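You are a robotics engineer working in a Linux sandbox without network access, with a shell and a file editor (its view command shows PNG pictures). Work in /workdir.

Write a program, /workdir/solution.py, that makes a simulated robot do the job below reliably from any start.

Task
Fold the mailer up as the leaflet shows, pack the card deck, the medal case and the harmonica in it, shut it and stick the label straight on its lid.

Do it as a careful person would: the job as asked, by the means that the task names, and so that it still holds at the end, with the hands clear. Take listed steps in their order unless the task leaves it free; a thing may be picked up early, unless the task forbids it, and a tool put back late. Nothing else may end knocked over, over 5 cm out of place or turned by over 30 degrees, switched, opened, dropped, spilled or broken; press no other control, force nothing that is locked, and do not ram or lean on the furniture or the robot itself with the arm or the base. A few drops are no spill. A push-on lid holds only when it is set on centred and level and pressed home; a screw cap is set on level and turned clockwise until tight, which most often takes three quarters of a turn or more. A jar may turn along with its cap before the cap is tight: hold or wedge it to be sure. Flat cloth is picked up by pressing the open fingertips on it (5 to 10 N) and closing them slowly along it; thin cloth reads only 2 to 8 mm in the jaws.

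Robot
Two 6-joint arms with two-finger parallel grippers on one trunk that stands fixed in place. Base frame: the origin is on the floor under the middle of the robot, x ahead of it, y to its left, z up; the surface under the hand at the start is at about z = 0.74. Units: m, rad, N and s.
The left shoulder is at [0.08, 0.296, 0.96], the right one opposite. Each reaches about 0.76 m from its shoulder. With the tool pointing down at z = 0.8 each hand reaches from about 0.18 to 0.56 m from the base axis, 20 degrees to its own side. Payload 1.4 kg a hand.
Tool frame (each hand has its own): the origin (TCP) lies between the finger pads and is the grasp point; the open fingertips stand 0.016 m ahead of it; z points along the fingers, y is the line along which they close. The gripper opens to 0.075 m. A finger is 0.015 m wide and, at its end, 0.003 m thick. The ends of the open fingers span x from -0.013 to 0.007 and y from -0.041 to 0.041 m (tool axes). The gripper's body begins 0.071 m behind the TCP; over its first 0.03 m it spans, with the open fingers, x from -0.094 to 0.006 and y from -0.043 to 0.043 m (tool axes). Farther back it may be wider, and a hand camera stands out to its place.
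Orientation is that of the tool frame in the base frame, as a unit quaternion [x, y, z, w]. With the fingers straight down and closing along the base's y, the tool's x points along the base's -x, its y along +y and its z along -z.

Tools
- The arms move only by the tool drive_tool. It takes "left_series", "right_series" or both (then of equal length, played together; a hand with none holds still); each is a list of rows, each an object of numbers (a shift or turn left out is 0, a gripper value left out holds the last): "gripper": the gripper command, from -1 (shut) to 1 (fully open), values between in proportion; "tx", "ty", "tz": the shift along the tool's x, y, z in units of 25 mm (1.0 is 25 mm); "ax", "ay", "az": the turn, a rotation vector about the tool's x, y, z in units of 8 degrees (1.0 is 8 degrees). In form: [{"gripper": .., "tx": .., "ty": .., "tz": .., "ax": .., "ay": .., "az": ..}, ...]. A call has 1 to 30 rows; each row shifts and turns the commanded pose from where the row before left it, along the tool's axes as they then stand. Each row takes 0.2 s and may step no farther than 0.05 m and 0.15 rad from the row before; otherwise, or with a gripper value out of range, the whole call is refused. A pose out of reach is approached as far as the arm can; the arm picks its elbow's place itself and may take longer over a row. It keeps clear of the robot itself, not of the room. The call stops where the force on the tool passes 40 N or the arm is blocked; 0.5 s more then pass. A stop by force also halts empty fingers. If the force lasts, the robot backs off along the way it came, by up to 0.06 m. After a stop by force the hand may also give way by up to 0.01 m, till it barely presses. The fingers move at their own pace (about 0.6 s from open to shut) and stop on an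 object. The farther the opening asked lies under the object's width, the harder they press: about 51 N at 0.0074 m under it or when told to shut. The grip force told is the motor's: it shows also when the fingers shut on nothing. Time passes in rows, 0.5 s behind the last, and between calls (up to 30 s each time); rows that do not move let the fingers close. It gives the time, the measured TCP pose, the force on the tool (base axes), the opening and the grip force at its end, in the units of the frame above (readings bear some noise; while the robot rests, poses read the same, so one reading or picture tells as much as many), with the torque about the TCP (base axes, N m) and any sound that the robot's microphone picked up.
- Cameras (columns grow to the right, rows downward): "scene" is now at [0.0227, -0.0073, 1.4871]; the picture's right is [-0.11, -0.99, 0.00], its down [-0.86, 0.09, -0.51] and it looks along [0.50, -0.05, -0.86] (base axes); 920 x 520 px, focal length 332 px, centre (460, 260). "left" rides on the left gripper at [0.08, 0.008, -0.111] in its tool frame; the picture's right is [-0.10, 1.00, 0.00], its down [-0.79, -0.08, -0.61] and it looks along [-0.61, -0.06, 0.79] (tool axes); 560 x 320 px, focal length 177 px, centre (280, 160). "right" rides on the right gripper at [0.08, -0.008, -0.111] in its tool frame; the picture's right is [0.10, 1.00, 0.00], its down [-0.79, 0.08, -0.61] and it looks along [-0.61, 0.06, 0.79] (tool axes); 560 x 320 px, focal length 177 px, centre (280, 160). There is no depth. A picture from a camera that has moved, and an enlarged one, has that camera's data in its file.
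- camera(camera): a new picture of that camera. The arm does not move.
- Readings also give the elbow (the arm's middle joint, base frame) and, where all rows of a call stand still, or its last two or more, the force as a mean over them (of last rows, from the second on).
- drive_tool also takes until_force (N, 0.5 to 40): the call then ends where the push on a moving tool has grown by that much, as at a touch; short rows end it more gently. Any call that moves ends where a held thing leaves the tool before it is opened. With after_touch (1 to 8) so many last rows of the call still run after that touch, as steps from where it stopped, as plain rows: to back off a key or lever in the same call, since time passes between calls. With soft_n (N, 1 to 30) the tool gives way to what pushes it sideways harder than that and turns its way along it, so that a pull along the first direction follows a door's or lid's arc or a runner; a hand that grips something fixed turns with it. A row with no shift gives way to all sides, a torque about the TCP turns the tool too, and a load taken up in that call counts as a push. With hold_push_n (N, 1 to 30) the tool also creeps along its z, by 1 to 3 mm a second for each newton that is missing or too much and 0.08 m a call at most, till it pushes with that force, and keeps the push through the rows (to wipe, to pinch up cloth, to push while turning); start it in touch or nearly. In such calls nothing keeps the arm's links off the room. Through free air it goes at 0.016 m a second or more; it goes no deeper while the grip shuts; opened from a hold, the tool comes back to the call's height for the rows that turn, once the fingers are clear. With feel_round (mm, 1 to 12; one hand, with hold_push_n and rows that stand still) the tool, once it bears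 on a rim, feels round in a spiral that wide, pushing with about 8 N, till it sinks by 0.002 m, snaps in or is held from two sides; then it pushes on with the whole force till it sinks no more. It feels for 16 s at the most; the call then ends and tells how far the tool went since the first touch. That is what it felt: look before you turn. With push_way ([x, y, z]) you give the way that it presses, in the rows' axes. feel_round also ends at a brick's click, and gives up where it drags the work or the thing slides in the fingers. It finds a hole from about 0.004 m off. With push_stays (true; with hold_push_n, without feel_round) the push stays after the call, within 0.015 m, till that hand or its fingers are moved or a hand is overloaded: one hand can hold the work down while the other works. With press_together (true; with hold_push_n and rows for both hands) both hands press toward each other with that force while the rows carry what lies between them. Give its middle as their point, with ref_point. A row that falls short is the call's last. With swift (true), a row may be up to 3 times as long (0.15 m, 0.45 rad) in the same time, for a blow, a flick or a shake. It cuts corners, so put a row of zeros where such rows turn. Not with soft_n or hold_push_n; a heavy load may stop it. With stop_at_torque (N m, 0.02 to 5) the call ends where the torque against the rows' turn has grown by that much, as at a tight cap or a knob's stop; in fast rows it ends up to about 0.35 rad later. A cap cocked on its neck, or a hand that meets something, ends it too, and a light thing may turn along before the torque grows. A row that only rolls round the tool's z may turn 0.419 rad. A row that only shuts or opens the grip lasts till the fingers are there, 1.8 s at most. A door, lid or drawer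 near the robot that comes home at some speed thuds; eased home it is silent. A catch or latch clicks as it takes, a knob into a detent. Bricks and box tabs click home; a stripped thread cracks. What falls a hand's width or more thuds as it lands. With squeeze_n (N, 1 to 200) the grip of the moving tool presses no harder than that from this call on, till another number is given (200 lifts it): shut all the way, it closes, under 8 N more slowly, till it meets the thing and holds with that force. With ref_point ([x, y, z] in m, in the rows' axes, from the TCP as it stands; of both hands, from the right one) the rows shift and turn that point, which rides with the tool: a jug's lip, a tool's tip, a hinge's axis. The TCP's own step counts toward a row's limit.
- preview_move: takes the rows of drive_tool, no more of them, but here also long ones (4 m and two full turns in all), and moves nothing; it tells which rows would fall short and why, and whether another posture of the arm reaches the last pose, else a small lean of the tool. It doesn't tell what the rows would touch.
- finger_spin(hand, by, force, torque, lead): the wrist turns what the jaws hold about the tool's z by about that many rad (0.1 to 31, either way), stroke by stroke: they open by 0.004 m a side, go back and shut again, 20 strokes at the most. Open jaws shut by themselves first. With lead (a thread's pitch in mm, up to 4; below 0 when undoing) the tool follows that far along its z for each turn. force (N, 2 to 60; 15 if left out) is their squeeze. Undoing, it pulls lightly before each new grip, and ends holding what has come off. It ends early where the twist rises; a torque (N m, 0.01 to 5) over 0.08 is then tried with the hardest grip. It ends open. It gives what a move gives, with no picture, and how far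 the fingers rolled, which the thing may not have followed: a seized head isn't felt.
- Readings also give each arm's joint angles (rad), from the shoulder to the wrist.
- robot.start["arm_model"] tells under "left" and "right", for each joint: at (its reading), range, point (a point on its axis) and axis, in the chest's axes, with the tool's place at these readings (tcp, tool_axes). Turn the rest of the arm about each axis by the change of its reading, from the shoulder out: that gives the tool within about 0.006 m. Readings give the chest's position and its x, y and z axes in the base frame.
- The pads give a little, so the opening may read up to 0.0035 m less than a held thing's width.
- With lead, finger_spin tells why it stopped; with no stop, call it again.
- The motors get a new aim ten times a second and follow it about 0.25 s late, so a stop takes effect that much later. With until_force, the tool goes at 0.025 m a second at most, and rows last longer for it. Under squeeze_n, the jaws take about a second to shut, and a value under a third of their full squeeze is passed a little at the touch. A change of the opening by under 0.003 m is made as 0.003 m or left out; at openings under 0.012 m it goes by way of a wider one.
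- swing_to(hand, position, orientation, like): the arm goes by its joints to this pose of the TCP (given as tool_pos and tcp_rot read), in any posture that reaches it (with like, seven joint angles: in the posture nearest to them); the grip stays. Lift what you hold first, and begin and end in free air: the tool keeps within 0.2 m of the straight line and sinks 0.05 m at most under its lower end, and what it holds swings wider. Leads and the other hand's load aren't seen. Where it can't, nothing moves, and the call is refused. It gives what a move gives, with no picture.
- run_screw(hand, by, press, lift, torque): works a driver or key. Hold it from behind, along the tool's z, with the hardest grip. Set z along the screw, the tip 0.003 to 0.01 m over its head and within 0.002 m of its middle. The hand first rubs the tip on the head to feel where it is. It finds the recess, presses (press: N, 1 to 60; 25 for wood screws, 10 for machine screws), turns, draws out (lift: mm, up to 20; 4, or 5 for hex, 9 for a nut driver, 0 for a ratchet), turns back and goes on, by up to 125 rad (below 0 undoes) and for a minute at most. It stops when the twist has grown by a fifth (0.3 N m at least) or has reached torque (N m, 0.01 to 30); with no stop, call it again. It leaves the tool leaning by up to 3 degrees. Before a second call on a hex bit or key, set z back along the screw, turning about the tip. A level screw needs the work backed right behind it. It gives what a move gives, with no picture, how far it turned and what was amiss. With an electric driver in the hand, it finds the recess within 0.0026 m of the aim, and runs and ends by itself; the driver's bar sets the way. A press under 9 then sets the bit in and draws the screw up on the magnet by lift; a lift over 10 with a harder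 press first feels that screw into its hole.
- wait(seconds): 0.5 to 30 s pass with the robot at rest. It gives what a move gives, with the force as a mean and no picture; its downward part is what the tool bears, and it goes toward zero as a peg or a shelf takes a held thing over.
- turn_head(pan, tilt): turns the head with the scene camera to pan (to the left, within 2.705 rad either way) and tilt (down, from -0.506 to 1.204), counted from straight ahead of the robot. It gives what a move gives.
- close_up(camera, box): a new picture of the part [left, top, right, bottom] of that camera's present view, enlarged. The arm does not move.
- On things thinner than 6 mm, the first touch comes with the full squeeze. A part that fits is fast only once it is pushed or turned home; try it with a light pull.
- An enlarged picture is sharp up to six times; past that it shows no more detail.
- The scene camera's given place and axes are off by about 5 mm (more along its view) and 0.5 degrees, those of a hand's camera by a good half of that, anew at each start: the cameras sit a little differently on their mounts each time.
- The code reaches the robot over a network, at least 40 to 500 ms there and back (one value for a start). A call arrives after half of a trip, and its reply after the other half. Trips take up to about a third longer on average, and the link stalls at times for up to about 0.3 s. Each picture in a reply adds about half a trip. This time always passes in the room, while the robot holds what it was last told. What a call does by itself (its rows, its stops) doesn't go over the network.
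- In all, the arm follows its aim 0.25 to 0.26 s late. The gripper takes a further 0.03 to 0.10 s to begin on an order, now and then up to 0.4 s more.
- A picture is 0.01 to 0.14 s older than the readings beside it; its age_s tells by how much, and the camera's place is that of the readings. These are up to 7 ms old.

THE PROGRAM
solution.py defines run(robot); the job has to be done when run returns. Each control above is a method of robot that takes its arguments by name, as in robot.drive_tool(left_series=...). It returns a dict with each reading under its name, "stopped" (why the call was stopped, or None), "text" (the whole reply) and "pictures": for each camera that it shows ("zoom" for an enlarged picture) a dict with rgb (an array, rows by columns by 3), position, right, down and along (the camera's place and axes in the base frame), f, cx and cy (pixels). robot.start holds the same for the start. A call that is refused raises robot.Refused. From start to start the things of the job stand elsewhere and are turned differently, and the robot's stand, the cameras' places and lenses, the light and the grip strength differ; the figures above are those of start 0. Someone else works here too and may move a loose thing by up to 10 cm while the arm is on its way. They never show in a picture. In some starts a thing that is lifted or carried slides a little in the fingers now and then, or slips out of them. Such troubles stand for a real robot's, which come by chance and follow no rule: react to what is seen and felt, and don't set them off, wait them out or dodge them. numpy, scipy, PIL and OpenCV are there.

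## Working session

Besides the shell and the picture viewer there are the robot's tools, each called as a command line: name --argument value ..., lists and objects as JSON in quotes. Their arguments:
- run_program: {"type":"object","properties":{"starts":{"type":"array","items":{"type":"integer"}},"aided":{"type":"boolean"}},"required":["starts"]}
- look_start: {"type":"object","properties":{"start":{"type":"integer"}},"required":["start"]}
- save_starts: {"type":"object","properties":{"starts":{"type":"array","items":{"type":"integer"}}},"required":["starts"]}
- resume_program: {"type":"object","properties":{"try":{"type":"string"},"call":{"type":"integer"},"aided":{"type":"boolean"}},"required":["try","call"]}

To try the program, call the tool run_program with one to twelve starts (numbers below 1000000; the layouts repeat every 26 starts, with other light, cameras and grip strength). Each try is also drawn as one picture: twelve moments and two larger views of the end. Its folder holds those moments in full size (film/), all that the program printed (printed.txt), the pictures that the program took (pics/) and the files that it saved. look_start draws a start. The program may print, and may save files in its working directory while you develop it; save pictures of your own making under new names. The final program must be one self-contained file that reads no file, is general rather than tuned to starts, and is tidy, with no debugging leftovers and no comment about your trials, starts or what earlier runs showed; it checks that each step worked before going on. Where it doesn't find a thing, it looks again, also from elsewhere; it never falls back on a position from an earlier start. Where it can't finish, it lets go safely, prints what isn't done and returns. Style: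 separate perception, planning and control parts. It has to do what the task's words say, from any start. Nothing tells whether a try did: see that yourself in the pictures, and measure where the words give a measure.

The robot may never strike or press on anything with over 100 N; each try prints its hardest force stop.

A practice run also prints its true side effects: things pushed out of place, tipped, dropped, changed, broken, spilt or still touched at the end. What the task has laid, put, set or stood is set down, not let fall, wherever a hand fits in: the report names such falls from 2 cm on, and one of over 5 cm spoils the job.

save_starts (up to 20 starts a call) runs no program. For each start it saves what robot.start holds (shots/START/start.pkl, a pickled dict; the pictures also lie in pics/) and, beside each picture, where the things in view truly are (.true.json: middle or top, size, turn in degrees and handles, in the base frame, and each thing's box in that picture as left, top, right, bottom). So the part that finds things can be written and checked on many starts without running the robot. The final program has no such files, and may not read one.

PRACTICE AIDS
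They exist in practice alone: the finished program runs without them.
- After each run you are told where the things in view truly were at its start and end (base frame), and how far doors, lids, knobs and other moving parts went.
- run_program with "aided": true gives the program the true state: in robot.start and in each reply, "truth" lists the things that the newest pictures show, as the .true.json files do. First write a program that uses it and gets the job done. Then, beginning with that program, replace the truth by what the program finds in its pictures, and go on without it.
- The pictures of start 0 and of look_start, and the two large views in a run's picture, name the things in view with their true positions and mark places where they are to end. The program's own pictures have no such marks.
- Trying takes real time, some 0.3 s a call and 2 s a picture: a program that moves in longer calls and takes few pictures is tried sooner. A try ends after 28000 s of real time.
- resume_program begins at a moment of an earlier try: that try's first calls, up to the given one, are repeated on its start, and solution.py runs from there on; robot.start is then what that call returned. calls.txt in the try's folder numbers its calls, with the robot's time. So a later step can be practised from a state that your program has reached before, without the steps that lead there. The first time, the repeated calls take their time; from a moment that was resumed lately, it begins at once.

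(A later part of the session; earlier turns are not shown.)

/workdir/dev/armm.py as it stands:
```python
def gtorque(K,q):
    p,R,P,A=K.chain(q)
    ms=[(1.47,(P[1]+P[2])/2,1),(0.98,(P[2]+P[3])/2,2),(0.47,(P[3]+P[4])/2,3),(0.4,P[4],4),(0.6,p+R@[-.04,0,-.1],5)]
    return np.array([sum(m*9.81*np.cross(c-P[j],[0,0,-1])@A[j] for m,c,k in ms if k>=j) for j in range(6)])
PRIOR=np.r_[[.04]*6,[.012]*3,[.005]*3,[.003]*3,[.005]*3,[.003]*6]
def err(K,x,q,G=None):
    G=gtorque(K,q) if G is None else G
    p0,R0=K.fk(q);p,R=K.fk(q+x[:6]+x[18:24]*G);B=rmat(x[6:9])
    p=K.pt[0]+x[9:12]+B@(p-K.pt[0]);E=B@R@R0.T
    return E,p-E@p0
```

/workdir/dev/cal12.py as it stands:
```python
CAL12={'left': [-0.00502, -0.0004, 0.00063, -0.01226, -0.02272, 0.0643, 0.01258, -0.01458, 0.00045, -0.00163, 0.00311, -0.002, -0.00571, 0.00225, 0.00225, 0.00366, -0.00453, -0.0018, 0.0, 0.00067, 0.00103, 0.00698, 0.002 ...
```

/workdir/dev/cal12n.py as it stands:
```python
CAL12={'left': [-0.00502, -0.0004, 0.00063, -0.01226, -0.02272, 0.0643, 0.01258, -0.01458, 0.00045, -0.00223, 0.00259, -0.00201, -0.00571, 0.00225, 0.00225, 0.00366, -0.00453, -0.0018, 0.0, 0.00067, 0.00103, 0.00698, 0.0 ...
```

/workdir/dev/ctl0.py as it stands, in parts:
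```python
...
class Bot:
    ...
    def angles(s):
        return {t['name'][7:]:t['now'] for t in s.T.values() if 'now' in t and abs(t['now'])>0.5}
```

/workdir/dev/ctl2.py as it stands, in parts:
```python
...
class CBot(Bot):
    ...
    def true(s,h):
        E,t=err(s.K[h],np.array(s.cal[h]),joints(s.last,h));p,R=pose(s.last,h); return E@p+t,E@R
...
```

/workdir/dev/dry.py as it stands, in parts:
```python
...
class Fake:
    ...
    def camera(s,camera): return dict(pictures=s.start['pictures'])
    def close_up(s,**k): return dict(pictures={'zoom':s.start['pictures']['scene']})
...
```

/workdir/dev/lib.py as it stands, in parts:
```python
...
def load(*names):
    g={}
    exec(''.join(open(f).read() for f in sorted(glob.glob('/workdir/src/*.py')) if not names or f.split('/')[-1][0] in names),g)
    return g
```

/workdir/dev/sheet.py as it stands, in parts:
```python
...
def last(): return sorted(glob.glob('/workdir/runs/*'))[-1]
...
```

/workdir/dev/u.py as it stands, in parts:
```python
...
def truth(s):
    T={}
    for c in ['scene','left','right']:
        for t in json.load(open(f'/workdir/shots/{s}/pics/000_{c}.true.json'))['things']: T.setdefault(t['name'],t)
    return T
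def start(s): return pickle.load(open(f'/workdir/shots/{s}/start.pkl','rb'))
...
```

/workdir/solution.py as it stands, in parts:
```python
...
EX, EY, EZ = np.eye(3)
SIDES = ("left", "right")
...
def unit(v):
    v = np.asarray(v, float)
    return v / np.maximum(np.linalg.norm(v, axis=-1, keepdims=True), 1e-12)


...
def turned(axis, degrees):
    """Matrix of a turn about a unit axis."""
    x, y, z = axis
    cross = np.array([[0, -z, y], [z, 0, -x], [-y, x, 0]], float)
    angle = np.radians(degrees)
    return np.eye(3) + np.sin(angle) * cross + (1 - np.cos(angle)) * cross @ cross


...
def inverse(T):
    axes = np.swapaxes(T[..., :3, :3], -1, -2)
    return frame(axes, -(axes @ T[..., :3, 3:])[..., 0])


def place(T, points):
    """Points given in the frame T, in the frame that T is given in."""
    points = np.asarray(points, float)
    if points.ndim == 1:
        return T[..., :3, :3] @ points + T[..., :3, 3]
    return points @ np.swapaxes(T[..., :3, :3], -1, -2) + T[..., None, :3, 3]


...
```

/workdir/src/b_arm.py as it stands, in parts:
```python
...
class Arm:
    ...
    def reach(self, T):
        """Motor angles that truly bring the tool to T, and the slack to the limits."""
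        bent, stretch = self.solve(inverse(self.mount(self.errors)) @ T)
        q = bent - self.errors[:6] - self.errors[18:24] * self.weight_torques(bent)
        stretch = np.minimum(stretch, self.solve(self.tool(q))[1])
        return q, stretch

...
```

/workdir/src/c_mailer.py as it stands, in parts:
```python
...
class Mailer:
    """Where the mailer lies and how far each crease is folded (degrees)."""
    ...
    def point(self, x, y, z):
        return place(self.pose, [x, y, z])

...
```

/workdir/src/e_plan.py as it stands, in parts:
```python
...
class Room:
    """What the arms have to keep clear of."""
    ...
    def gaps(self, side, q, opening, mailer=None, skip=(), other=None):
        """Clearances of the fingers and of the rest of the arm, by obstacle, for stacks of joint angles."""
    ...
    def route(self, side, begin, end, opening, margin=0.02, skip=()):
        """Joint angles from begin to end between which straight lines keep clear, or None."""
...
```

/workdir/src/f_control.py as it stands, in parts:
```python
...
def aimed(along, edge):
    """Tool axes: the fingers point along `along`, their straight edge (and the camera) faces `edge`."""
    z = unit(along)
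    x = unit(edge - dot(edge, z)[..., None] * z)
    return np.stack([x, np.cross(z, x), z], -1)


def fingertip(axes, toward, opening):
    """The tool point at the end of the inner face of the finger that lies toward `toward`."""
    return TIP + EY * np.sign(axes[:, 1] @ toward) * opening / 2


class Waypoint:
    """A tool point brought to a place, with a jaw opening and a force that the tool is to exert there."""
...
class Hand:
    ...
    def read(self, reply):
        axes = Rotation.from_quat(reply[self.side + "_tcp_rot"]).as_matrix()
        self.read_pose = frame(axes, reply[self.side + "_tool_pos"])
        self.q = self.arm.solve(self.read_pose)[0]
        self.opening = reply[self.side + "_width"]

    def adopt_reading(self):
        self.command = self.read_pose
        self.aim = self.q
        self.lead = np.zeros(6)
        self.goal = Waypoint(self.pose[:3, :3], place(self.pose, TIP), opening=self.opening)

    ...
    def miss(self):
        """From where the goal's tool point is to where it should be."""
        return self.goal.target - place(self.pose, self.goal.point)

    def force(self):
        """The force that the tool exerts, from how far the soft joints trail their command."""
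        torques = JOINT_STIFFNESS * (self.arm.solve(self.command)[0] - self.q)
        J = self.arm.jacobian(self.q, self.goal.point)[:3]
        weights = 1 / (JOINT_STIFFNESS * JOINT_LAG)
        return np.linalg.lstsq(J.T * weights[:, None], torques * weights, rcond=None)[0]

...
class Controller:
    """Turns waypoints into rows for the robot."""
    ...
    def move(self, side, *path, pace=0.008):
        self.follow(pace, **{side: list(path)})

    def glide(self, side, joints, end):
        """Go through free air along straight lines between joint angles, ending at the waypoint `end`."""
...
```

View /workdir/start0/pics/000_scene.png

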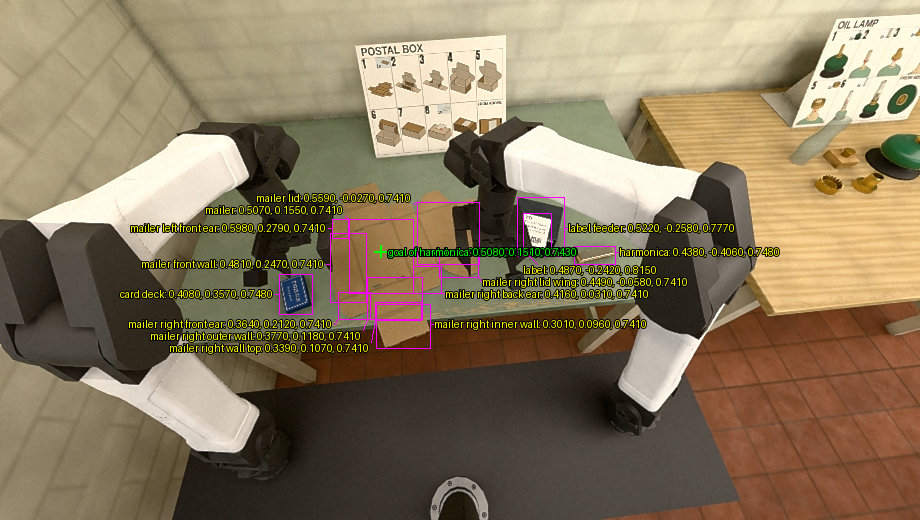

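```bash
cd /workdir; python3 - <<'E'
import json
d=json.load(open('shots/12/pics/000_scene.true.json'))
print(d.keys())
for t in d['things']: print({k:v for k,v in t.items() if k not in('box',)})
E
cat dev/mk.sh; cat dev/e3.py | head -90; head -c 1500 runs/017_start12/calls.txt; tail -20 runs/017_start12/log.txt
```

```text
dict_keys(['time_s', 'things'])
{'name': 'mailer', 'centre': [0.41, 0.033, 0.741], 'size': [0.196, 0.118, 0.003], 'yaw': -87.0, 'tilt': 0, 'foot_top_z': [0.74, 0.743]}
{'name': 'card deck', 'centre': [0.47, 0.441, 0.748], 'size': [0.088, 0.056, 0.017], 'yaw': -139.0, 'tilt': 0, 'foot_top_z': [0.74, 0.757]}
{'name': 'mailer inside', 'top': [0.414, 0.033, 0.743], 'size': [0.152, 0.091], 'yaw': -87.0}
{'name': 'medal case', 'centre': [0.597, 0.334, 0.748], 'size': [0.08, 0.05, 0.017], 'yaw': -174.0, 'tilt': 0, 'foot_top_z': [0.74, 0.757]}
{'name': 'harmonica', 'centre': [0.296, -0.266, 0.748], 'size': [0.102, 0.027, 0.017], 'yaw': -151.0, 'tilt': 0, 'foot_top_z': [0.74, 0.757]}
{'name': 'label', 'centre': [0.524, -0.319, 0.815], 'size': [0.07, 0.09, 0.0], 'yaw': -88.0, 'tilt': 0, 'foot_top_z': [0.814, 0.816]}
{'name': 'mailer left front ear', 'centre': [0.31, 0.15, 0.741], 'handles': [[0.313, 0.171, 0.741]], 'moves': 'turns', 'axis': [1.0, 0.05, 0.0], 'pivot': [0.309, 0.123, 0.741], 'now': -0.0, 'shut_open': [90.0, 0.0]}
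{'name': 'mailer left wall top', 'centre': [0.402, 0.208, 0.741], 'moves': 'turns', 'axis': [1.0, 0.05, 0.0], 'pivot': [0.402, 0.204, 0.741], 'now': 0.0, 'shut_open': [90.0, 0.0]}
{'name': 'mailer left inner wall', 'centre': [0.4, 0.247, 0.741], 'handles': [[0.398, 0.275, 0.741]], 'moves': 'turns', 'axis': [1.0, 0.05, 0.0], 'pivot': [0.401, 0.211, 0.741], 'now': 0.0, 'shut_open': [90.0, 0.0]}
{'name': 'mailer left outer wall', 'centre': [0.403, 0.168, 0.741], 'moves': 'turns', 'axis': [1.0, 0.05, 0.0], 'pivot': [0.405, 0.131, 0.741], 'now': -0.0, 'shut_open': [90.0, 0.0]}
{'name': 'mailer right front ear', 'centre': [0.321, -0.093, 0.741], 'handles': [[0.326, -0.113, 0.741]], 'moves': 'turns', 'axis': [-1.0, -0.05, 0.0], 'pivot': [0.318, -0.066, 0.741], 'now': -0.0, 'shut_open': [90.0, 0.0]}
{'name': 'mailer front wall', 'centre': [0.315, 0.029, 0.741], 'moves': 'turns', 'axis': [-0.05, 1.0, 0.0], 'pivot': [0.351, 0.03, 0.741], 'now': -0.0, 'shut_open': [90.0, 0.0]}
{'name': 'mailer left back ear', 'centre': [0.498, 0.159, 0.741], 'handles': [[0.493, 0.179, 0.741]], 'moves': 'turns', 'axis': [1.0, 0.05, 0.0], 'pivot': [0.501, 0.132, 0.741], 'now': 0.0, 'shut_open': [90.0, 0.0]}
{'name': 'mailer right outer wall', 'centre': [0.416, -0.102, 0.741], 'moves': 'turns', 'axis': [-1.0, -0.05, 0.0], 'pivot': [0.414, -0.065, 0.741], 'now': -0.0, 'shut_open': [90.0, 0.0]}
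{'name': 'mailer right wall top', 'centre': [0.418, -0.142, 0.741], 'moves': 'turns', 'axis': [-1.0, -0.05, 0.0], 'pivot': [0.418, -0.138, 0.741], 'now': 0.0, 'shut_open': [90.0, 0.0]}
{'name': 'mailer back wall', 'centre': [0.505, 0.037, 0.741], 'moves': 'turns', 'axis': [0.05, -1.0, 0.0], 'pivot': [0.469, 0.036, 0.741], 'now': -0.0, 'shut_open': [90.0, 0.0]}
cd /workdir; cat dev/kin.py dev/ctl0.py dev/armm.py dev/cal12.py dev/ctl2.py dev/$1.py > solution.py
np.set_printoptions(suppress=True)
def run(robot):
    b=CBot(robot,CAL12);b.note(robot.start);b.mframe();M=b.M;Rm=b.Rm
    H,O='left','right'
    b.tswing(H,M(-.2,-.1,.15),DOWN)
    b.tswing(O,M(.16,-.04,.08),DOWN)
    b.t(O,M(.16,-.045,.015),g=-1);b.t(O,M(.16,-.045,-.055),step=.005);b.st(O,'hold')
    Rl=lambda t:Rm@axes(lean([1,0,0],t),x=np.array([0,-1.,0]))
    R=Rl(12);sg=1 if R[2,1]<0 else -1
    pt=np.array([.001,sg*.025,.016]);g=.05/.075*2-1
    Y=-.09
    def arc(a,r): a=np.radians(a);return M(-.095-r*np.cos(a),Y,.003+r*np.sin(a))
    def path(a0,a1,r0,r1=None):
        n=int(abs(a1-a0)/6)+2
        return [(arc(a,r),Rl(float(np.interp(a,[14,45,90,130],[12,25,15,12]))),None,pt) for a,r in zip(np.linspace(a0,a1,n),np.linspace(r0,r1 or r0,n))]
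    b.t(H,M(-.156,Y,.02),R,g,pt)
    b.t(H,M(-.156,Y,-.005),pt=pt,step=.005);b.st(H,'down',pt)
    b.t(H,M(-.125,Y,-.004),pt=pt,step=.005);b.st(H,'push',pt)
    for z in (.004,.01,.02):
        b.t(H,M(-.125+max(z,0)*.2,Y,z),pt=pt,step=.003);b.st(H,'lift',pt)
    b.look(cams=[H])
    if b.angles().get('left front ear',0)<3: return
    b.tmove(left=path(33,60,.032,.04));b.st(H,'fold',pt);b.look(cams=[H])
    b.tmove(left=path(60,15,.04,.06));b.look('rest')
    b.tmove(left=path(15,3,.06,.06));b.tmove(left=path(3,10,.06,.04))
    prev=10
    for a,w in ((90,0),(90,30),(120,0),(150,0),(175,0),(200,0),(200,30)):
        b.tmove(left=path(prev,a,.04));b.st(H,f'fold {a}',pt);b.look()
        if w: robot.wait(seconds=w);b.look('held')
        prev=max(5,a*.5-25)
        b.tmove(left=path(a,prev,.04));b.look('rest')
    robot.wait(seconds=30);b.look('30s')
1 1.0 s swing_to
2 2.2 s swing_to
3 3.5 s drive_tool
4 7.3 s drive_tool
5 9.2 s drive_tool
6 11.2 s drive_tool
7 13.3 s drive_tool
8 14.7 s drive_tool
9 16.0 s drive_tool
10 17.5 s drive_tool
11 17.7 s close_up
12 18.1 s camera
13 20.3 s drive_tool
14 20.5 s close_up
15 20.8 s camera
16 23.5 s drive_tool
17 23.7 s close_up
18 25.4 s drive_tool
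19 26.7 s drive_tool
20 30.5 s drive_tool
21 30.8 s close_up
22 34.2 s drive_tool
23 34.4 s close_up
24 37.9 s drive_tool
25 38.1 s close_up
26 68.9 s wait
27 69.1 s close_up
28 72.6 s drive_tool
29 72.8 s close_up
30 77.3 s drive_tool
31 77.5 s close_up
32 81.6 s drive_tool
33 81.8 s close_up
34 86.9 s drive_tool
35 87.1 s close_up
36 91.6 s drive_tool
37 91.8 s close_up
38 97.1 s drive_tool
39 97.3 s close_up
40 102.2 s drive_tool
41 102.4 s close_up
42 108.1 s drive_tool
43 108.3 s close_up
44 113.6 s drive_tool
45 113.8 s close_up
46 119.1 s drive_tool
47 119.3 s close_up
48 150.1 s wait
49 150.3 s close_up
50 155.6 s drive_tool
51 155.8 s close_up
52 186.6 s wait
53 186.8 s close_up
     [0.409, 0.033, 0.742] -87.0 0 {'left front ear': 80.6, 'right wall top': 0.7}
    held [0.409, 0.033, 0.742] -87.0 0 {'left front ear': 81.5, 'right wall top': 0.7}
    rest [0.409, 0.033, 0.742] -87.0 0 {'left front ear': 46.6, 'right wall top': 0.7}
fold 120 t=77.3 l at=[-80.3 -92.4  39.4] want=[-75.  -90.   37.6] F=[-1.6 -0.8  0.9] w=0.0502  
     [0.409, 0.033, 0.742] -87.0 0 {'left front ear': 109.7, 'right front ear': 0.6, 'right wall top': 0.7, 'right back ear': 0.6}
    rest [0.409, 0.033, 0.742] -87.0 0 {'left front ear': 56.9, 'right front ear': 0.6, 'right wall top': 0.7, 'right back ear': 0.6}
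fold 150 t=86.9 l at=[-62.3 -91.6  25.7] want=[-60.4 -90.   23. ] F=[-2.4 -2.4  2.5] w=0.0499  
     [0.409, 0.033, 0.742] -87.0 0 {'left front ear': 141.1, 'right front ear': 0.6, 'right wall top': 0.7, 'right back ear': 0.6}
    rest [0.409, 0.034, 0.742] -87.0 0 {'left front ear': 74.9, 'right front ear': 0.6, 'right wall top': 0.7, 'right back ear': 0.6}
fold 175 t=97.1 l at=[-54.7 -89.9  10.8] want=[-55.2 -90.    6.5] F=[0.7 0.1 2.2] w=0.0499  
     [0.409, 0.034, 0.742] -87.0 0 {'left front ear': 165.2, 'right front ear': 0.6, 'right wall top': 0.7, 'right back ear': 0.6}
    rest [0.409, 0.034, 0.742] -87.0 0 {'left front ear': 89.0, 'right front ear': 0.6, 'right wall top': 0.7, 'right back ear': 0.6}
fold 200 t=108.1 l at=[-55.1 -88.7   6. ] want=[-57.4 -90.  -10.7] F=[0.2 1.8 9.6] w=0.0499  
     [0.409, 0.034, 0.742] -87.0 0 {'left front ear': 172.0, 'right front ear': 0.6, 'right wall top': 0.7, 'right back ear': 0.6}
    rest [0.409, 0.034, 0.742] -87.0 0 {'left front ear': 98.9, 'right front ear': 0.6, 'right wall top': 0.7, 'right back ear': 0.6}
fold 200 t=119.1 l at=[-54.8 -89.1   5.7] want=[-57.4 -90.  -10.7] F=[-1.6 -1.7 10.8] w=0.0499  
     [0.409, 0.034, 0.742] -87.0 0 {'left front ear': 172.0, 'right front ear': 0.6, 'right wall top': 0.7, 'right back ear': 0.6}
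    held [0.409, 0.034, 0.742] -87.0 0 {'left front ear': 172.0, 'right front ear': 0.6, 'right wall top': 0.7, 'right back ear': 0.6}
    rest [0.409, 0.034, 0.742] -87.0 0 {'left front ear': 103.8, 'right front ear': 0.6, 'right wall top': 0.7, 'right back ear': 0.6}
    30s [0.409, 0.034, 0.742] -87.0 0 {'left front ear': 103.8, 'right front ear': 0.6, 'right wall top': 0.7, 'right back ear': 0.6}
```

```bash
cd /workdir; cat dev/ctl2.py; cat dev/cal5.py; python3 - <<'E'
import pickle
s=pickle.load(open('shots/12/start.pkl','rb'))
print([ (k,type(v).__name__) for k,v in s.items()])
E
```

```text
TIP=np.array([0.001,0,0.016])
class CBot(Bot):
    def __init__(s,robot,cal,K=None):
        Bot.__init__(s,robot); s.cal=cal; s.K=K or {h:Kin(robot.start,h) for h in s.cmd}
        s.want={h:s.true(h) for h in s.cmd}; s.q={h:joints(s.last,h) for h in s.cmd}; s.open={h:s.last[h+'_width'] for h in s.cmd}
    def true(s,h):
        E,t=err(s.K[h],np.array(s.cal[h]),joints(s.last,h));p,R=pose(s.last,h); return E@p+t,E@R
    def tocmd(s,h,p,R):
        K=s.K[h];q=s.q[h];c=(p,R)
        for _ in range(3):
            q,e=K.ik(*c,q);E,t=err(K,np.array(s.cal[h]),q);c=(E.T@(p-t),E.T@R)
        if e>2e-3: log('UNREACH',h,np.round(p,3),round(e,4),np.round(q,2))
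        s.q[h]=q; return c
    def tswing(s,h,p,R,pt=TIP):
        p=np.array(p)-R@pt; s.q[h]=s.K[h].at; c=s.tocmd(h,p,R); q=s.q[h]
        s.swing(h,*c,like=[float(x) for x in np.insert(q,2,0)]); s.want[h]=(p,R)
    def tmove(s,left=None,right=None,step=0.025,turn=0.13,**k):
        W={}
        for h,way in (('left',left),('right',right)):
            if not way: continue
            W[h]=[];p,R=s.want[h]
            for w in way:
                pt=w[3] if len(w)>3 else TIP
                a=p+R@pt;R1=R if len(w)<2 or w[1] is None else w[1];b=a if w[0] is None else np.array(w[0],float)
                g=w[2] if len(w)>2 else None
                v=rvec(R.T@R1);n=max(1,int(np.ceil(max(np.linalg.norm(b-a)/step,np.linalg.norm(v)/turn))))
                for i in range(1,n+1):
                    Ri=R@rmat(v*i/n);pi=a+(b-a)*i/n-Ri@pt;W[h].append((*s.tocmd(h,pi,Ri),g))
                p,R=pi,Ri
            s.want[h]=(p,R)
        r=s.move(**W,step=.049,turn=.149,**k)
        if r['stopped']:
            for h in W: s.want[h]=s.true(h)
        return r
    def t(s,h,p=None,R=None,g=None,pt=TIP,**k): return s.tmove(**{h:[(p,R,g,pt)]},**k)
    def mframe(s):
        m=s.T['mailer'];s.c=np.array([*m['centre'][:2],0.74]);s.Rm=rot([0,0,1],np.radians(m['yaw']))
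    def M(s,x,y,z): return s.c+s.Rm@[x,y,z]
    def st(s,h,tag='',pt=TIP):
        p,R=s.true(h);w,Rw=s.want[h];r=s.last
        log(f"{tag} t={r['time']} {h[0]} at={np.round(s.Rm.T@(p+R@pt-s.c)*1e3,1)} want={np.round(s.Rm.T@(w+Rw@pt-s.c)*1e3,1)} F={np.round(s.Rm.T@r[h+'_contact_force'],1)} w={r[h+'_width']} {r['stopped'] or ''}",[l for l in r['text'].split('\n') if 'sound' in l or 'heard' in l] or '')
    def look(s,tag='',half=0.2,at=(0,0.03,0.03),cams=()):
        s.zoom(s.M(*at),half)
        for c in cams: s.pic(c)
        m=s.T['mailer'];log('   ',tag,m['centre'],m['yaw'],m['tilt'],s.angles())
def axes(z,x=None,y=None):
    z=unit(z)
    if x is not None: x=unit(x-np.dot(x,z)*z); y=np.cross(z,x)
    else: y=unit(y-np.dot(y,z)*z); x=np.cross(y,z)
    return np.c_[x,y,z]
def lean(toward,tilt):
    t=np.radians(tilt); return unit(toward)*np.sin(t)+np.array([0,0,-np.cos(t)])
from cal2 import *
exec(open('armm.py').read())
obs,W,st=pickle.load(open('obs.pkl','rb'));res={}
for h in ('left','right'):
    K=Kin(st,h);D=[]
    for _,p,r,x,t,n,g in [o for o in obs if o[0]==h]:
        f=lambda x:np.sum((proj(moved(p,x),W[g])-t)*n,1)
        Jm=np.array([(f(x+1e-5*np.eye(6)[i])-f(x))/1e-5 for i in range(6)]).T
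        q=joints(r,h);_,_,P_,A=K.chain(q);J=np.vstack([np.cross(A,p['position']-P_).T,A.T])
        C=np.linalg.inv(Jm.T@Jm/.5**2+np.eye(6)/.05**2)+.0012**2*J@J.T
        D.append((q,gtorque(K,q),p['position'],pose(r,h)[1],x,np.linalg.inv(np.linalg.cholesky(C))))
    def f(x):
        o=[]
        for q,G,c,R,m,L in D:
            E,t=err(K,x,q,G);o.append(L@np.r_[E@(c+R@x[12:15])+t-c-m[:3],rvec(E@R@rmat(x[15:18])@R.T@rmat(m[3:]).T)])
        return np.r_[np.concatenate(o),x/PRIOR]
    s=least_squares(f,np.zeros(24),x_scale=PRIOR,loss='soft_l1',f_scale=2);res[h]=[round(float(v),5) for v in s.x];print(h,s.cost,np.round(s.x*1e3,1))
open('cal12.py','w').write('CAL12='+repr(res)+'\n')
[('stopped', 'NoneType'), ('text', 'str'), ('time', 'float'), ('left_tool_pos', 'list'), ('left_tcp_rot', 'list'), ('left_contact_force', 'list'), ('left_wrist_torque', 'list'), ('left_width', 'float'), ('left_grip_force', 'float'), ('left_joint angles', 'list'), ('left_elbow', 'list'), ('right_tool_pos', 'list'), ('right_tcp_rot', 'list'), ('right_contact_force', 'list'), ('right_wrist_torque', 'list'), ('right_width', 'float'), ('right_grip_force', 'float'), ('right_joint angles', 'list'), ('right_elbow', 'list'), ('chest position', 'list'), ('chest axes', 'list'), ('head pan, tilt', 'list'), ('pictures', 'dict'), ('arm_model', 'dict')]
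```

```bash
cd /workdir/dev; cat lay.py; python3 lay.py; python3 -c "
import cv2;print(cv2.imread('t.png').shape)"
```

```text
import sys;sys.path.insert(0,'/workdir/dev')
from u import *
from cal0 import OUT
ims=[]
for s in range(26):
    T=truth(s);p=start(s)['pictures']['scene']
    res=.004
    xs=np.arange(.95,0,-res);ys=np.arange(.7,-.7,-res);Y,X=np.meshgrid(ys,xs)
    uv=proj(p,np.stack([X,Y,X*0+.74],-1)).astype(np.float32)-.5
    im=cv2.remap(p['rgb'],uv[...,0],uv[...,1],cv2.INTER_LINEAR)
    im=(255*(im/255.)**.7).astype(np.uint8)
    px=lambda P:np.stack([(.7-P[:,1])/res,(.95-P[:,0])/res],1).astype(np.int32)
    def poly(P,t,c):
        a=np.radians(t['yaw']);R=np.array([[np.cos(a),-np.sin(a)],[np.sin(a),np.cos(a)]]);cv2.polylines(im,[px(P@R.T+t['centre'][:2])],True,c,1)
    poly(OUT,T['mailer'],(255,255,0))
    for n,c in(('card deck',(0,100,255)),('medal case',(255,0,0)),('harmonica',(255,255,255)),('label feeder',(255,0,255))):
        if n in T: poly(np.array([[1,1],[1,-1],[-1,-1],[-1,1]])*np.array(T[n]['size'][:2])/2,T[n],c)
    for y in(.3,-.3): cv2.circle(im,tuple(int(v) for v in px(np.array([[.06,y]]))[0]),int(.5/res),(0,255,255),1)
    cv2.putText(im,f"{s} yaw{T['mailer']['yaw']:.0f}",(4,16),0,.55,(255,255,255),2);ims.append(im)
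while len(ims)%5: ims.append(ims[0]*0)
save('/workdir/dev/t.png',np.vstack([np.hstack(ims[i:i+5]) for i in range(0,len(ims),5)]))
(1428, 1750, 3)
```

```bash
cd /workdir/dev; python3 -c "
import cv2;im=cv2.imread('t.png');cv2.imwrite('t.png',cv2.resize(im,(1400,1142),interpolation=cv2.INTER_AREA))"
```

```text
(no output)
```

View /workdir/dev/t.png

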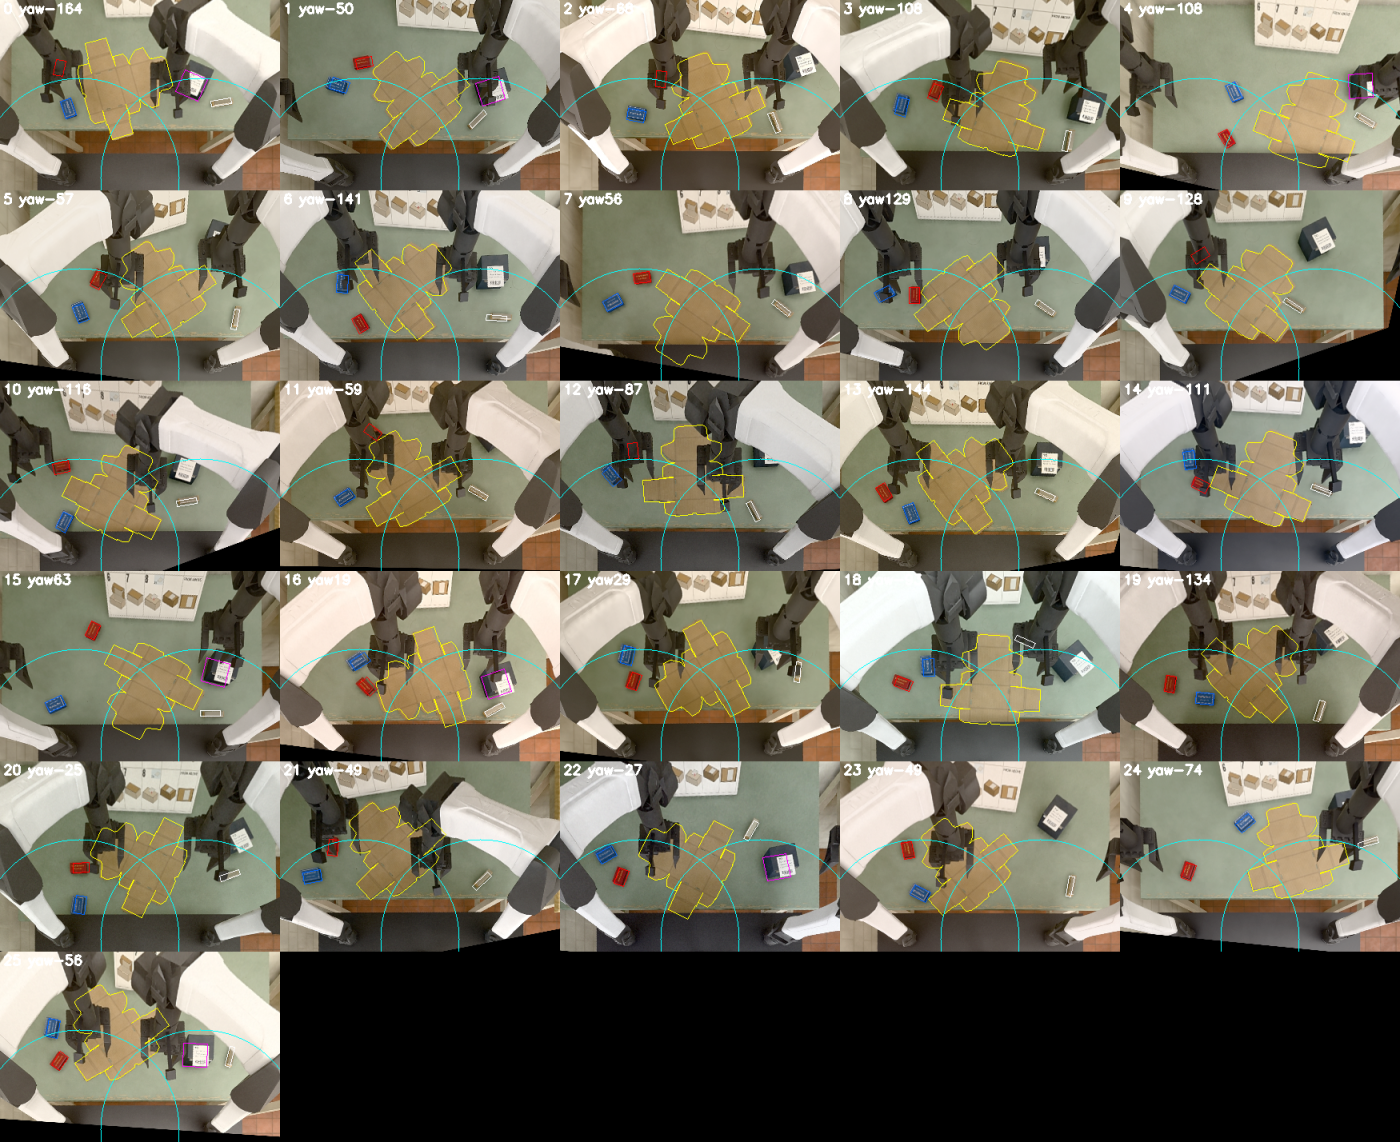

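```bash
mkdir -p /workdir/exp; cd /workdir; cat > dev/h.py <<'E'


# ---------------------------------------------------------------- dev harness
import pickle, base64, time, os
np.set_printoptions(suppress=True, linewidth=200)
LOG = open('log.txt', 'w')
def log(*a):
    print(*a, file=LOG, flush=True)
def mm(v): return np.round(np.asarray(v) * 1e3, 1)
def short(n): return ''.join(w[0] for w in n.split()).upper() if n != 'lid' else 'LID'

class Spy:
    """Wraps the robot: counts calls, collects the truth."""
    def __init__(s, robot, n0=0):
        s._r = robot; s.start = robot.start; s.Refused = robot.Refused; s.n = n0; s.T = {}; s.fresh = {}; s.last = robot.start
        s.note(robot.start)
    def note(s, r):
        t = r.get('truth') or []
        if isinstance(t, dict): t = t.get('things', [])
        if t: s.fresh = {x['name']: x for x in t}; s.T.update(s.fresh)
        for l in r.get('text', '').split('\n'):
            if any(w in l.lower() for w in ('sound', 'heard', 'click', 'thud', 'crack')): log('   SOUND', s.n, l[:150])
        if r.get('stopped'): log('   STOP', s.n, r['stopped'])
    def __getattr__(s, name):
        f = getattr(s._r, name)
        def call(**k):
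            r = f(**k); s.n += 1; s.note(r)
            if 'left_tool_pos' in r: s.last = r
            return r
        return call
    def mailer(s, old=None):
        m = s.T['mailer']; a = dict(old.angles) if old else dict.fromkeys(CREASES, 0.0)
        for n in CREASES:
            if 'mailer ' + n in s.fresh: a[n] = s.fresh['mailer ' + n]['now']
        yaw = m['yaw']
        return Mailer(m['centre'][0], m['centre'][1], yaw, a)

def project(p, P):
    P = np.asarray(P, float) - p['position']; z = P @ np.array(p['along'])
    return np.stack([p['cx'] + p['f'] * (P @ np.array(p['right'])) / z, p['cy'] + p['f'] * (P @ np.array(p['down'])) / z], -1)

class Lab:
    def __init__(s, robot, cal=None):
        s.robot = Spy(robot); s.c = Controller(s.robot); s.hands = s.c.hands; s.room = Room(s.hands)
        s.scene = robot.start['pictures']['scene']
        for h in SIDES:
            if cal: s.hands[h].arm.errors = np.array(cal[h]); s.hands[h].adopt_reading()
        s.room.mailer = s.robot.mailer()
    @property
    def m(s): return s.room.mailer
    def look(s, tag='', half=0.3, at=(0, .05, .03), cams=()):
        uv = project(s.scene, s.m.point(*at)); r = half * s.scene['f'] / .85
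        box = [max(0, int(uv[0] - r)), max(0, int(uv[1] - r * .57)), min(920, int(uv[0] + r)), min(520, int(uv[1] + r * .57))]
        s.robot.close_up(camera='scene', box=box); s.room.mailer = s.robot.mailer(s.m); seen = set(s.robot.fresh)
        for c in cams:
            s.robot.camera(camera=c); s.room.mailer = s.robot.mailer(s.m); seen |= set(s.robot.fresh)
        m = s.m
        log('  LOOK', s.robot.n, tag, m.x, m.y, m.yaw, 'tilt', s.robot.T['mailer'].get('tilt'), {short(n) + ('' if 'mailer ' + n in seen else '?'): a for n, a in m.angles.items() if abs(a) > 1})
    def st(s, side, tag=''):
        h = s.hands[side]; I = inverse(s.m.pose)
        log(f"{s.robot.n:3d} {tag:10s} {side[0]} at={mm(place(I, place(h.pose, h.goal.point)))} miss={mm(I[:3, :3] @ h.miss())} F={np.round(I[:3, :3] @ h.force(), 1)} Fr={np.round(-I[:3, :3] @ s.robot.last[side + '_contact_force'], 1)} w={h.opening * 1e3:.1f}")
    def travel(s, side, w, margin=0.02, skip=()):
        h = s.hands[side]; q, slack = h.arm.reach(w.pose)
        if slack < 0: log('UNREACH', side, slack, np.round(q, 2))
        opening = max(h.opening, w.opening or 0)
        path = s.room.route(side, h.aim, q, opening, margin, skip)
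        if path is None:
            log('NOROUTE', side, {k: mm(v) for k, v in s.room.gaps(side, q, opening).items()}); path = [h.aim, q]
        s.c.glide(side, path, w)
    def check(s, side, *path, tag='', mailer=None):
        h = s.hands[side]; q, slack = h.arm.reach(np.array([w.pose for w in path]))
        g = s.room.gaps(side, q, path[-1].opening or 0, mailer=mailer)
        log('   check', tag, side, 'slack %.2f' % slack.min(), {k: (int(a.min() * 1e3), int(b.min() * 1e3)) for k, (a, b) in g.items() if min(a.min(), b.min()) < .03})
    def radial(s, side, p, lean=15, roll=0):
        out = unit((p - s.hands[side].arm.base) * [1, 1, 0]); z = leaning(out, lean)
        return aimed(z, turned(EZ, roll) @ -out)

def leaning(toward, degrees):
    a = np.radians(degrees); return unit(toward) * np.sin(a) - EZ * np.cos(a)
E
cat > dev/mk <<'E'
#!/bin/bash
# usage: dev/mk exp-name  -> solution.py
cd /workdir; cat src/*.py dev/cal12n.py dev/h.py exp/$1.py > solution.py; python3 dev/fake.py ${2:-12}
E
chmod +x dev/mk
cat > dev/fake.py <<'E'
"""Dry run of solution.py on an ideal robot (no physics)."""
import sys,os,pickle,json,numpy as np
sys.path.insert(0,'/workdir/dev');import u
from scipy.spatial.transform import Rotation as Ro
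S=int(sys.argv[1])
if S<0: sys.exit()
class R:
    class Refused(Exception): pass
    def __init__(s):
        s.start=u.start(S);s.start['truth']=list(u.truth(S).values());s.r={k:v for k,v in s.start.items() if k not in('truth','pictures')};s.rows=0
    def drive_tool(s,**k):
        for h in('left','right'):
            for w in k.get(h+'_series') or []:
                A=Ro.from_quat(s.r[h+'_tcp_rot']);t=np.array([w.get(a,0) for a in('tx','ty','tz')])*.025;v=np.radians([w.get(a,0)*8 for a in('ax','ay','az')])
                assert np.linalg.norm(t)<=.05 and np.linalg.norm(v)<=.15
                s.r[h+'_tool_pos']=list(s.r[h+'_tool_pos']+A.apply(t));s.r[h+'_tcp_rot']=list((A*Ro.from_rotvec(v)).as_quat());s.rows+=1
                if 'gripper' in w: s.r[h+'_width']=(w['gripper']+1)/2*.075
        return dict(s.r)
    def __getattr__(s,n): return lambda **k:dict(s.r,pictures=s.start['pictures'])
os.makedirs('/tmp/dry',exist_ok=True);os.chdir('/tmp/dry')
g={'DRY':True};exec(compile(open('/workdir/solution.py').read(),'/workdir/solution.py','exec'),g);r=R();g['run'](r)
L=[l for l in open('log.txt') if any(w in l for w in('check','UNREACH','NOROUTE','DRY'))];print(''.join(L[:60]),'rows',r.rows)
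E
cat > dev/lg <<'E'
#!/bin/bash
d=$(ls -d /workdir/runs/* | tail -1); [ -n "$1" ] && d=$(ls -d /workdir/runs/$(printf %03d $1)_*); echo $d; grep -v '^   check' $d/log.txt
E
chmod +x dev/lg
cat > exp/front1.py <<'E'
def run(robot):
    b = Lab(robot, CAL12); c = b.c; m = b.m
    # holder: left on the base, leaning right and toward the front
    hold = Waypoint(aimed(leaning(m.way(1, -.2, 0), 25), m.way(-1, -1, 0)), m.point(.02, .035, .0015), opening=0)
    P = 'right'
    def lifter(lean, x=.045):
        A = aimed(leaning(m.way(0, 1, 0), lean), m.way(1, 0, 0))
        return Waypoint(A, m.point(x, -.1315, -.0015), fingertip(A, m.way(0, -1, 0), .03), .03)
    w = lifter(15)
    b.travel(P, w.but(m.way(0, -1, 0) * .012 + .03 * EZ)); b.st(P, 'above')
    b.check('left', hold); b.travel('left', hold.but(.02 * EZ)); b.st('left', 'above')
    c.move('left', hold, hold.but(force=-22 * EZ + m.way(0, -1, 0) * 3), pace=.005); b.st('left', 'hold')
    for lean, N, pace, top in ((15, 8, .003, .012), (15, 8, .012, .012), (15, 5, .012, .012), (0, 8, .012, .012), (15, 8, .012, .03)):
        log('--- lean', lean, 'N', N, 'pace', pace)
        m = b.m; w = lifter(lean); out = m.way(0, -1, 0); b.check(P, w)
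        c.move(P, w.but(out * .008 + .015 * EZ), w.but(out * .008), w.but(out * .008, force=-2 * EZ), pace=.005); b.st(P, 'down')
        c.move(P, w.but(force=-1.5 * EZ), w.but(force=-1.5 * EZ - out * N), pace=.005); b.st(P, 'push')
        c.move(P, w.but(top * EZ - out * top ** 2 / .145, force=2 * EZ - out * N), pace=pace); b.st(P, 'lift'); b.st('left', 'hold')
        b.look(half=.15, at=(0, -.08, 0), cams=[P])
        c.move(P, w.but(top * EZ + out * .02)); b.look(half=.15, at=(0, -.08, 0))
E
dev/mk front1
```

```text
   check  left slack 0.72 {'table': (1, 69), 'mailer': (-1, 66)}
   check  right slack 1.05 {'table': (0, 76), 'trunk': (152, 25), 'mailer': (0, 81)}
   check  right slack 1.05 {'table': (0, 76), 'trunk': (152, 25), 'mailer': (0, 81)}
   check  right slack 1.05 {'table': (0, 76), 'trunk': (152, 25), 'mailer': (0, 81)}
   check  right slack 0.78 {'table': (0, 83), 'mailer': (-2, 80), 'arm': (35, 4)}
   check  right slack 1.05 {'table': (0, 76), 'trunk': (152, 25), 'mailer': (0, 81)}
 rows 228
```

run_program --starts '[12]' --aided true

```text
start 12: the program ran to its end; ended at 66 s after 38 calls; force stops 0; side effects: keepsake box is still touched; picture: runs/019_start12/film.png
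truly, at the start (base frame, m): mailer middle [0.41, 0.033, 0.741], turned -87.0 degrees; card deck middle [0.47, 0.441, 0.748], turned -139.0 degrees; mailer inside top [0.414, 0.033, 0.743], turned -87.0 degrees; medal case middle [0.597, 0.334, 0.748], turned -174.0 degrees; harmonica middle [0.296, -0.266, 0.748], turned -151.0 degrees; label middle [0.524, -0.319, 0.815], turned -88.0 degrees; mailer left front ear middle [0.31, 0.15, 0.741], turned to -0.0 degrees (shut 90.0, open 0.0); mailer left wall top middle [0.402, 0.208, 0.741], turned to 0.0 degrees (shut 90.0, open 0.0); mailer left inner wall middle [0.4, 0.247, 0.741], turned to 0.0 degrees (shut 90.0, open 0.0); mailer left outer wall middle [0.403, 0.168, 0.741], turned to -0.0 degrees (shut 90.0, open 0.0); mailer right front ear middle [0.321, -0.093, 0.741], turned to -0.0 degrees (shut 90.0, open 0.0); mailer front wall middle [0.315, 0.029, 0.741], turned to -0.0 degrees (shut 90.0, open 0.0); mailer left back ear middle [0.498, 0.159, 0.741], turned to 0.0 degrees (shut 90.0, open 0.0); mailer right outer wall middle [0.416, -0.102, 0.741], turned to -0.0 degrees (shut 90.0, open 0.0); mailer right wall top middle [0.418, -0.142, 0.741], turned to 0.0 degrees (shut 90.0, open 0.0); mailer back wall middle [0.505, 0.037, 0.741], turned to -0.0 degrees (shut 90.0, open 0.0)
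truly, at the end (base frame, m): mailer middle [0.41, 0.033, 0.741], turned -87.0 degrees; card deck middle [0.47, 0.441, 0.748], turned -139.0 degrees; mailer inside top [0.414, 0.033, 0.743], turned -87.0 degrees; medal case middle [0.597, 0.334, 0.748], turned -174.0 degrees; harmonica middle [0.296, -0.266, 0.748], turned -151.0 degrees; label middle [0.524, -0.319, 0.815], turned -88.0 degrees; mailer back wall middle [0.506, 0.038, 0.742], turned to 0.0 degrees (shut 90.0, open 0.0); mailer front wall middle [0.315, 0.028, 0.741], turned to -0.0 degrees (shut 90.0, open 0.0); mailer right front ear middle [0.322, -0.093, 0.742], turned to 0.0 degrees (shut 90.0, open 0.0); mailer right back ear middle [0.51, -0.084, 0.742], turned to 0.0 degrees (shut 90.0, open 0.0); mailer right outer wall middle [0.417, -0.102, 0.742], turned to 0.0 degrees (shut 90.0, open 0.0); mailer left back ear middle [0.498, 0.159, 0.742], turned to 0.0 degrees (shut 90.0, open 0.0); mailer left outer wall middle [0.404, 0.168, 0.742], turned to 0.0 degrees (shut 90.0, open 0.0); mailer lid middle [0.599, 0.042, 0.742], turned to -0.0 degrees (shut 90.0, open 0.0); mailer right wall top middle [0.419, -0.142, 0.742], turned to -0.0 degrees (shut 90.0, open 0.0); mailer right lid wing middle [0.605, -0.072, 0.742], turned to 0.0 degrees (shut 90.0, open 0.0)
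truly, parts that move: mailer left front ear turns from 90 (shut) to 0 (open) degrees: -0 at the start, -0 to -0 on the way, 0 at the end; mailer left wall top turns from 90 (shut) to 0 (open) degrees: 0 at the start, 0 to 0 on the way, 0 at the end; mailer left inner wall turns from 90 (shut) to 0 (open) degrees: 0 at the start, 0 to 0 on the way, 0 at the end; mailer left outer wall turns from 90 (shut) to 0 (open) degrees: -0 at the start, -0 to -0 on the way, 0 at the end; mailer right front ear turns from 90 (shut) to 0 (open) degrees: -0 at the start, -0 to -0 on the way, 0 at the end; mailer front wall turns from 90 (shut) to 0 (open) degrees: -0 at the start, -0 to 10.9 on the way, -0 at the end; mailer left back ear turns from 90 (shut) to 0 (open) degrees: 0 at the start, 0 to 0 on the way, 0 at the end; mailer right outer wall turns from 90 (shut) to 0 (open) degrees: -0 at the start, -0 to -0 on the way, 0 at the end
```

```bash
cd /workdir; dev/lg
```

```text
/workdir/runs/019_start12
  1 above      r at=[  44.7 -144.2   27.4] miss=[0.3 0.7 1.1] F=[0.2 0.1 0. ] Fr=[-2.6  1.2 -1.5] w=30.2
  2 above      l at=[19.6 35.3 23.8] miss=[ 0.4 -0.3 -2.3] F=[ 1.1  0.  -1.9] Fr=[-0.6 -1.9 -1.2] w=0.0
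  3 hold       l at=[16.6 30.2 -3. ] miss=[3.4 4.8 4.5] F=[  0.2  -3.2 -21.4] Fr=[  0.4  -2.3 -21.6] w=0.0
--- lean 15 N 8 pace 0.003
  4 down       r at=[  44.8 -141.1   -2.7] miss=[0.2 1.6 1.2] F=[ 0.3  0.3 -3. ] Fr=[-0.1  1.1 -3.1] w=30.2
  5 push       r at=[  41.7 -128.1   -2.2] miss=[ 3.3 -3.4  0.7] F=[ 0.3  7.8 -2.2] Fr=[-0.1  9.  -0.2] w=31.0
  6 lift       r at=[  41.5 -127.1   12. ] miss=[ 3.5 -3.4 -1.5] F=[0.2 7.5 2.4] Fr=[1.7 5.9 4. ] w=30.7
  6 hold       l at=[16.6 30.3 -3.1] miss=[3.4 4.7 4.6] F=[  0.2  -3.2 -21.4] Fr=[  0.5  -2.7 -21.9] w=0.0
  LOOK 8  0.41 0.033 -87.0 tilt 0 {'FW': 10.9}
  LOOK 10  0.41 0.033 -87.0 tilt 0 {}
--- lean 15 N 8 pace 0.012
 11 down       r at=[  45.3 -141.7   -2.6] miss=[-0.3  2.2  1.1] F=[ 0.2  0.5 -3.9] Fr=[-0.7  1.1 -3.7] w=30.2
 12 push       r at=[  42.7 -128.3   -2.2] miss=[ 2.3 -3.2  0.7] F=[ 0.2  7.6 -1.5] Fr=[-1.3  7.4 -1. ] w=30.7
 13 lift       r at=[  42.6 -126.9   11.7] miss=[ 2.4 -3.6 -1.2] F=[0.1 7.4 2.5] Fr=[-0.7  8.1  3.6] w=30.7
 13 hold       l at=[16.6 30.2 -3.2] miss=[3.4 4.8 4.7] F=[  0.1  -3.2 -21.4] Fr=[  1.   -2.1 -22.2] w=0.0
  LOOK 15  0.41 0.033 -87.0 tilt 0 {'FW': 10.5}
  LOOK 17  0.41 0.033 -87.0 tilt 0 {}
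--- lean 15 N 5 pace 0.012
 18 down       r at=[  44.7 -140.5   -2.6] miss=[0.3 1.  1.1] F=[ 0.2  0.2 -3.2] Fr=[-1.1  1.3 -2.1] w=30.2
 19 push       r at=[  43.2 -129.3   -2.2] miss=[ 1.8 -2.2  0.7] F=[ 0.2  4.9 -2.2] Fr=[ 0.4  4.6 -0.8] w=30.7
 20 lift       r at=[  43.1 -128.     9.9] miss=[ 1.9 -2.5  0.6] F=[0.  4.4 3.2] Fr=[-0.1  4.8  3.3] w=30.7
 20 hold       l at=[16.5 30.1 -3.2] miss=[3.5 4.9 4.7] F=[  0.1  -3.2 -21.3] Fr=[  0.8  -2.8 -21.6] w=0.0
  LOOK 22  0.41 0.033 -87.0 tilt 0 {'FW': 9.3}
  LOOK 24  0.41 0.033 -87.0 tilt 0 {}
--- lean 0 N 8 pace 0.012
 25 down       r at=[  44.5 -139.8   -0.5] miss=[ 0.5  0.3 -1. ] F=[ 0.2 -0.  -3.5] Fr=[ 1.  -0.4 -3.3] w=30.2
 26 push       r at=[  41.5 -111.7   -0.3] miss=[  3.5 -19.8  -1.2] F=[-0.2  5.  -1.1] Fr=[-0.9  2.4 -1.1] w=30.2
 27 lift       r at=[  40.7 -110.5   -0.1] miss=[  4.3 -20.   10.6] F=[-0.3  4.   9.4] Fr=[-1.5  2.2 -1.4] w=30.2
 27 hold       l at=[16.5 30.  -3.3] miss=[3.5 5.  4.8] F=[  0.2  -3.2 -21.6] Fr=[  0.2  -2.4 -22.2] w=0.0
  LOOK 29  0.41 0.033 -87.0 tilt 0 {}
  LOOK 31  0.41 0.033 -87.0 tilt 0 {}
--- lean 15 N 8 pace 0.012
 32 down       r at=[  39.6 -153.4   -3.6] miss=[ 5.4 13.9  2.1] F=[ 1.2  2.7 -6. ] Fr=[ -1.6   3.3 -13.3] w=30.0
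 33 push       r at=[  38.5 -149.8   -3.4] miss=[ 6.5 18.3  1.9] F=[ 1.2 11.6 -6.6] Fr=[  0.2  10.5 -13.4] w=31.0
 34 lift       r at=[  35.1 -100.2   22.6] miss=[  9.9 -25.1   5.9] F=[0.5 1.9 8.2] Fr=[0.7 0.4 0.1] w=30.2
 34 hold       l at=[16.3 30.1 -3.4] miss=[3.7 4.9 4.9] F=[  0.2  -3.2 -21.6] Fr=[  1.2  -3.1 -22. ] w=0.0
  LOOK 36  0.41 0.033 -87.0 tilt 0 {}
  LOOK 38  0.41 0.033 -87.0 tilt 0 {}
```

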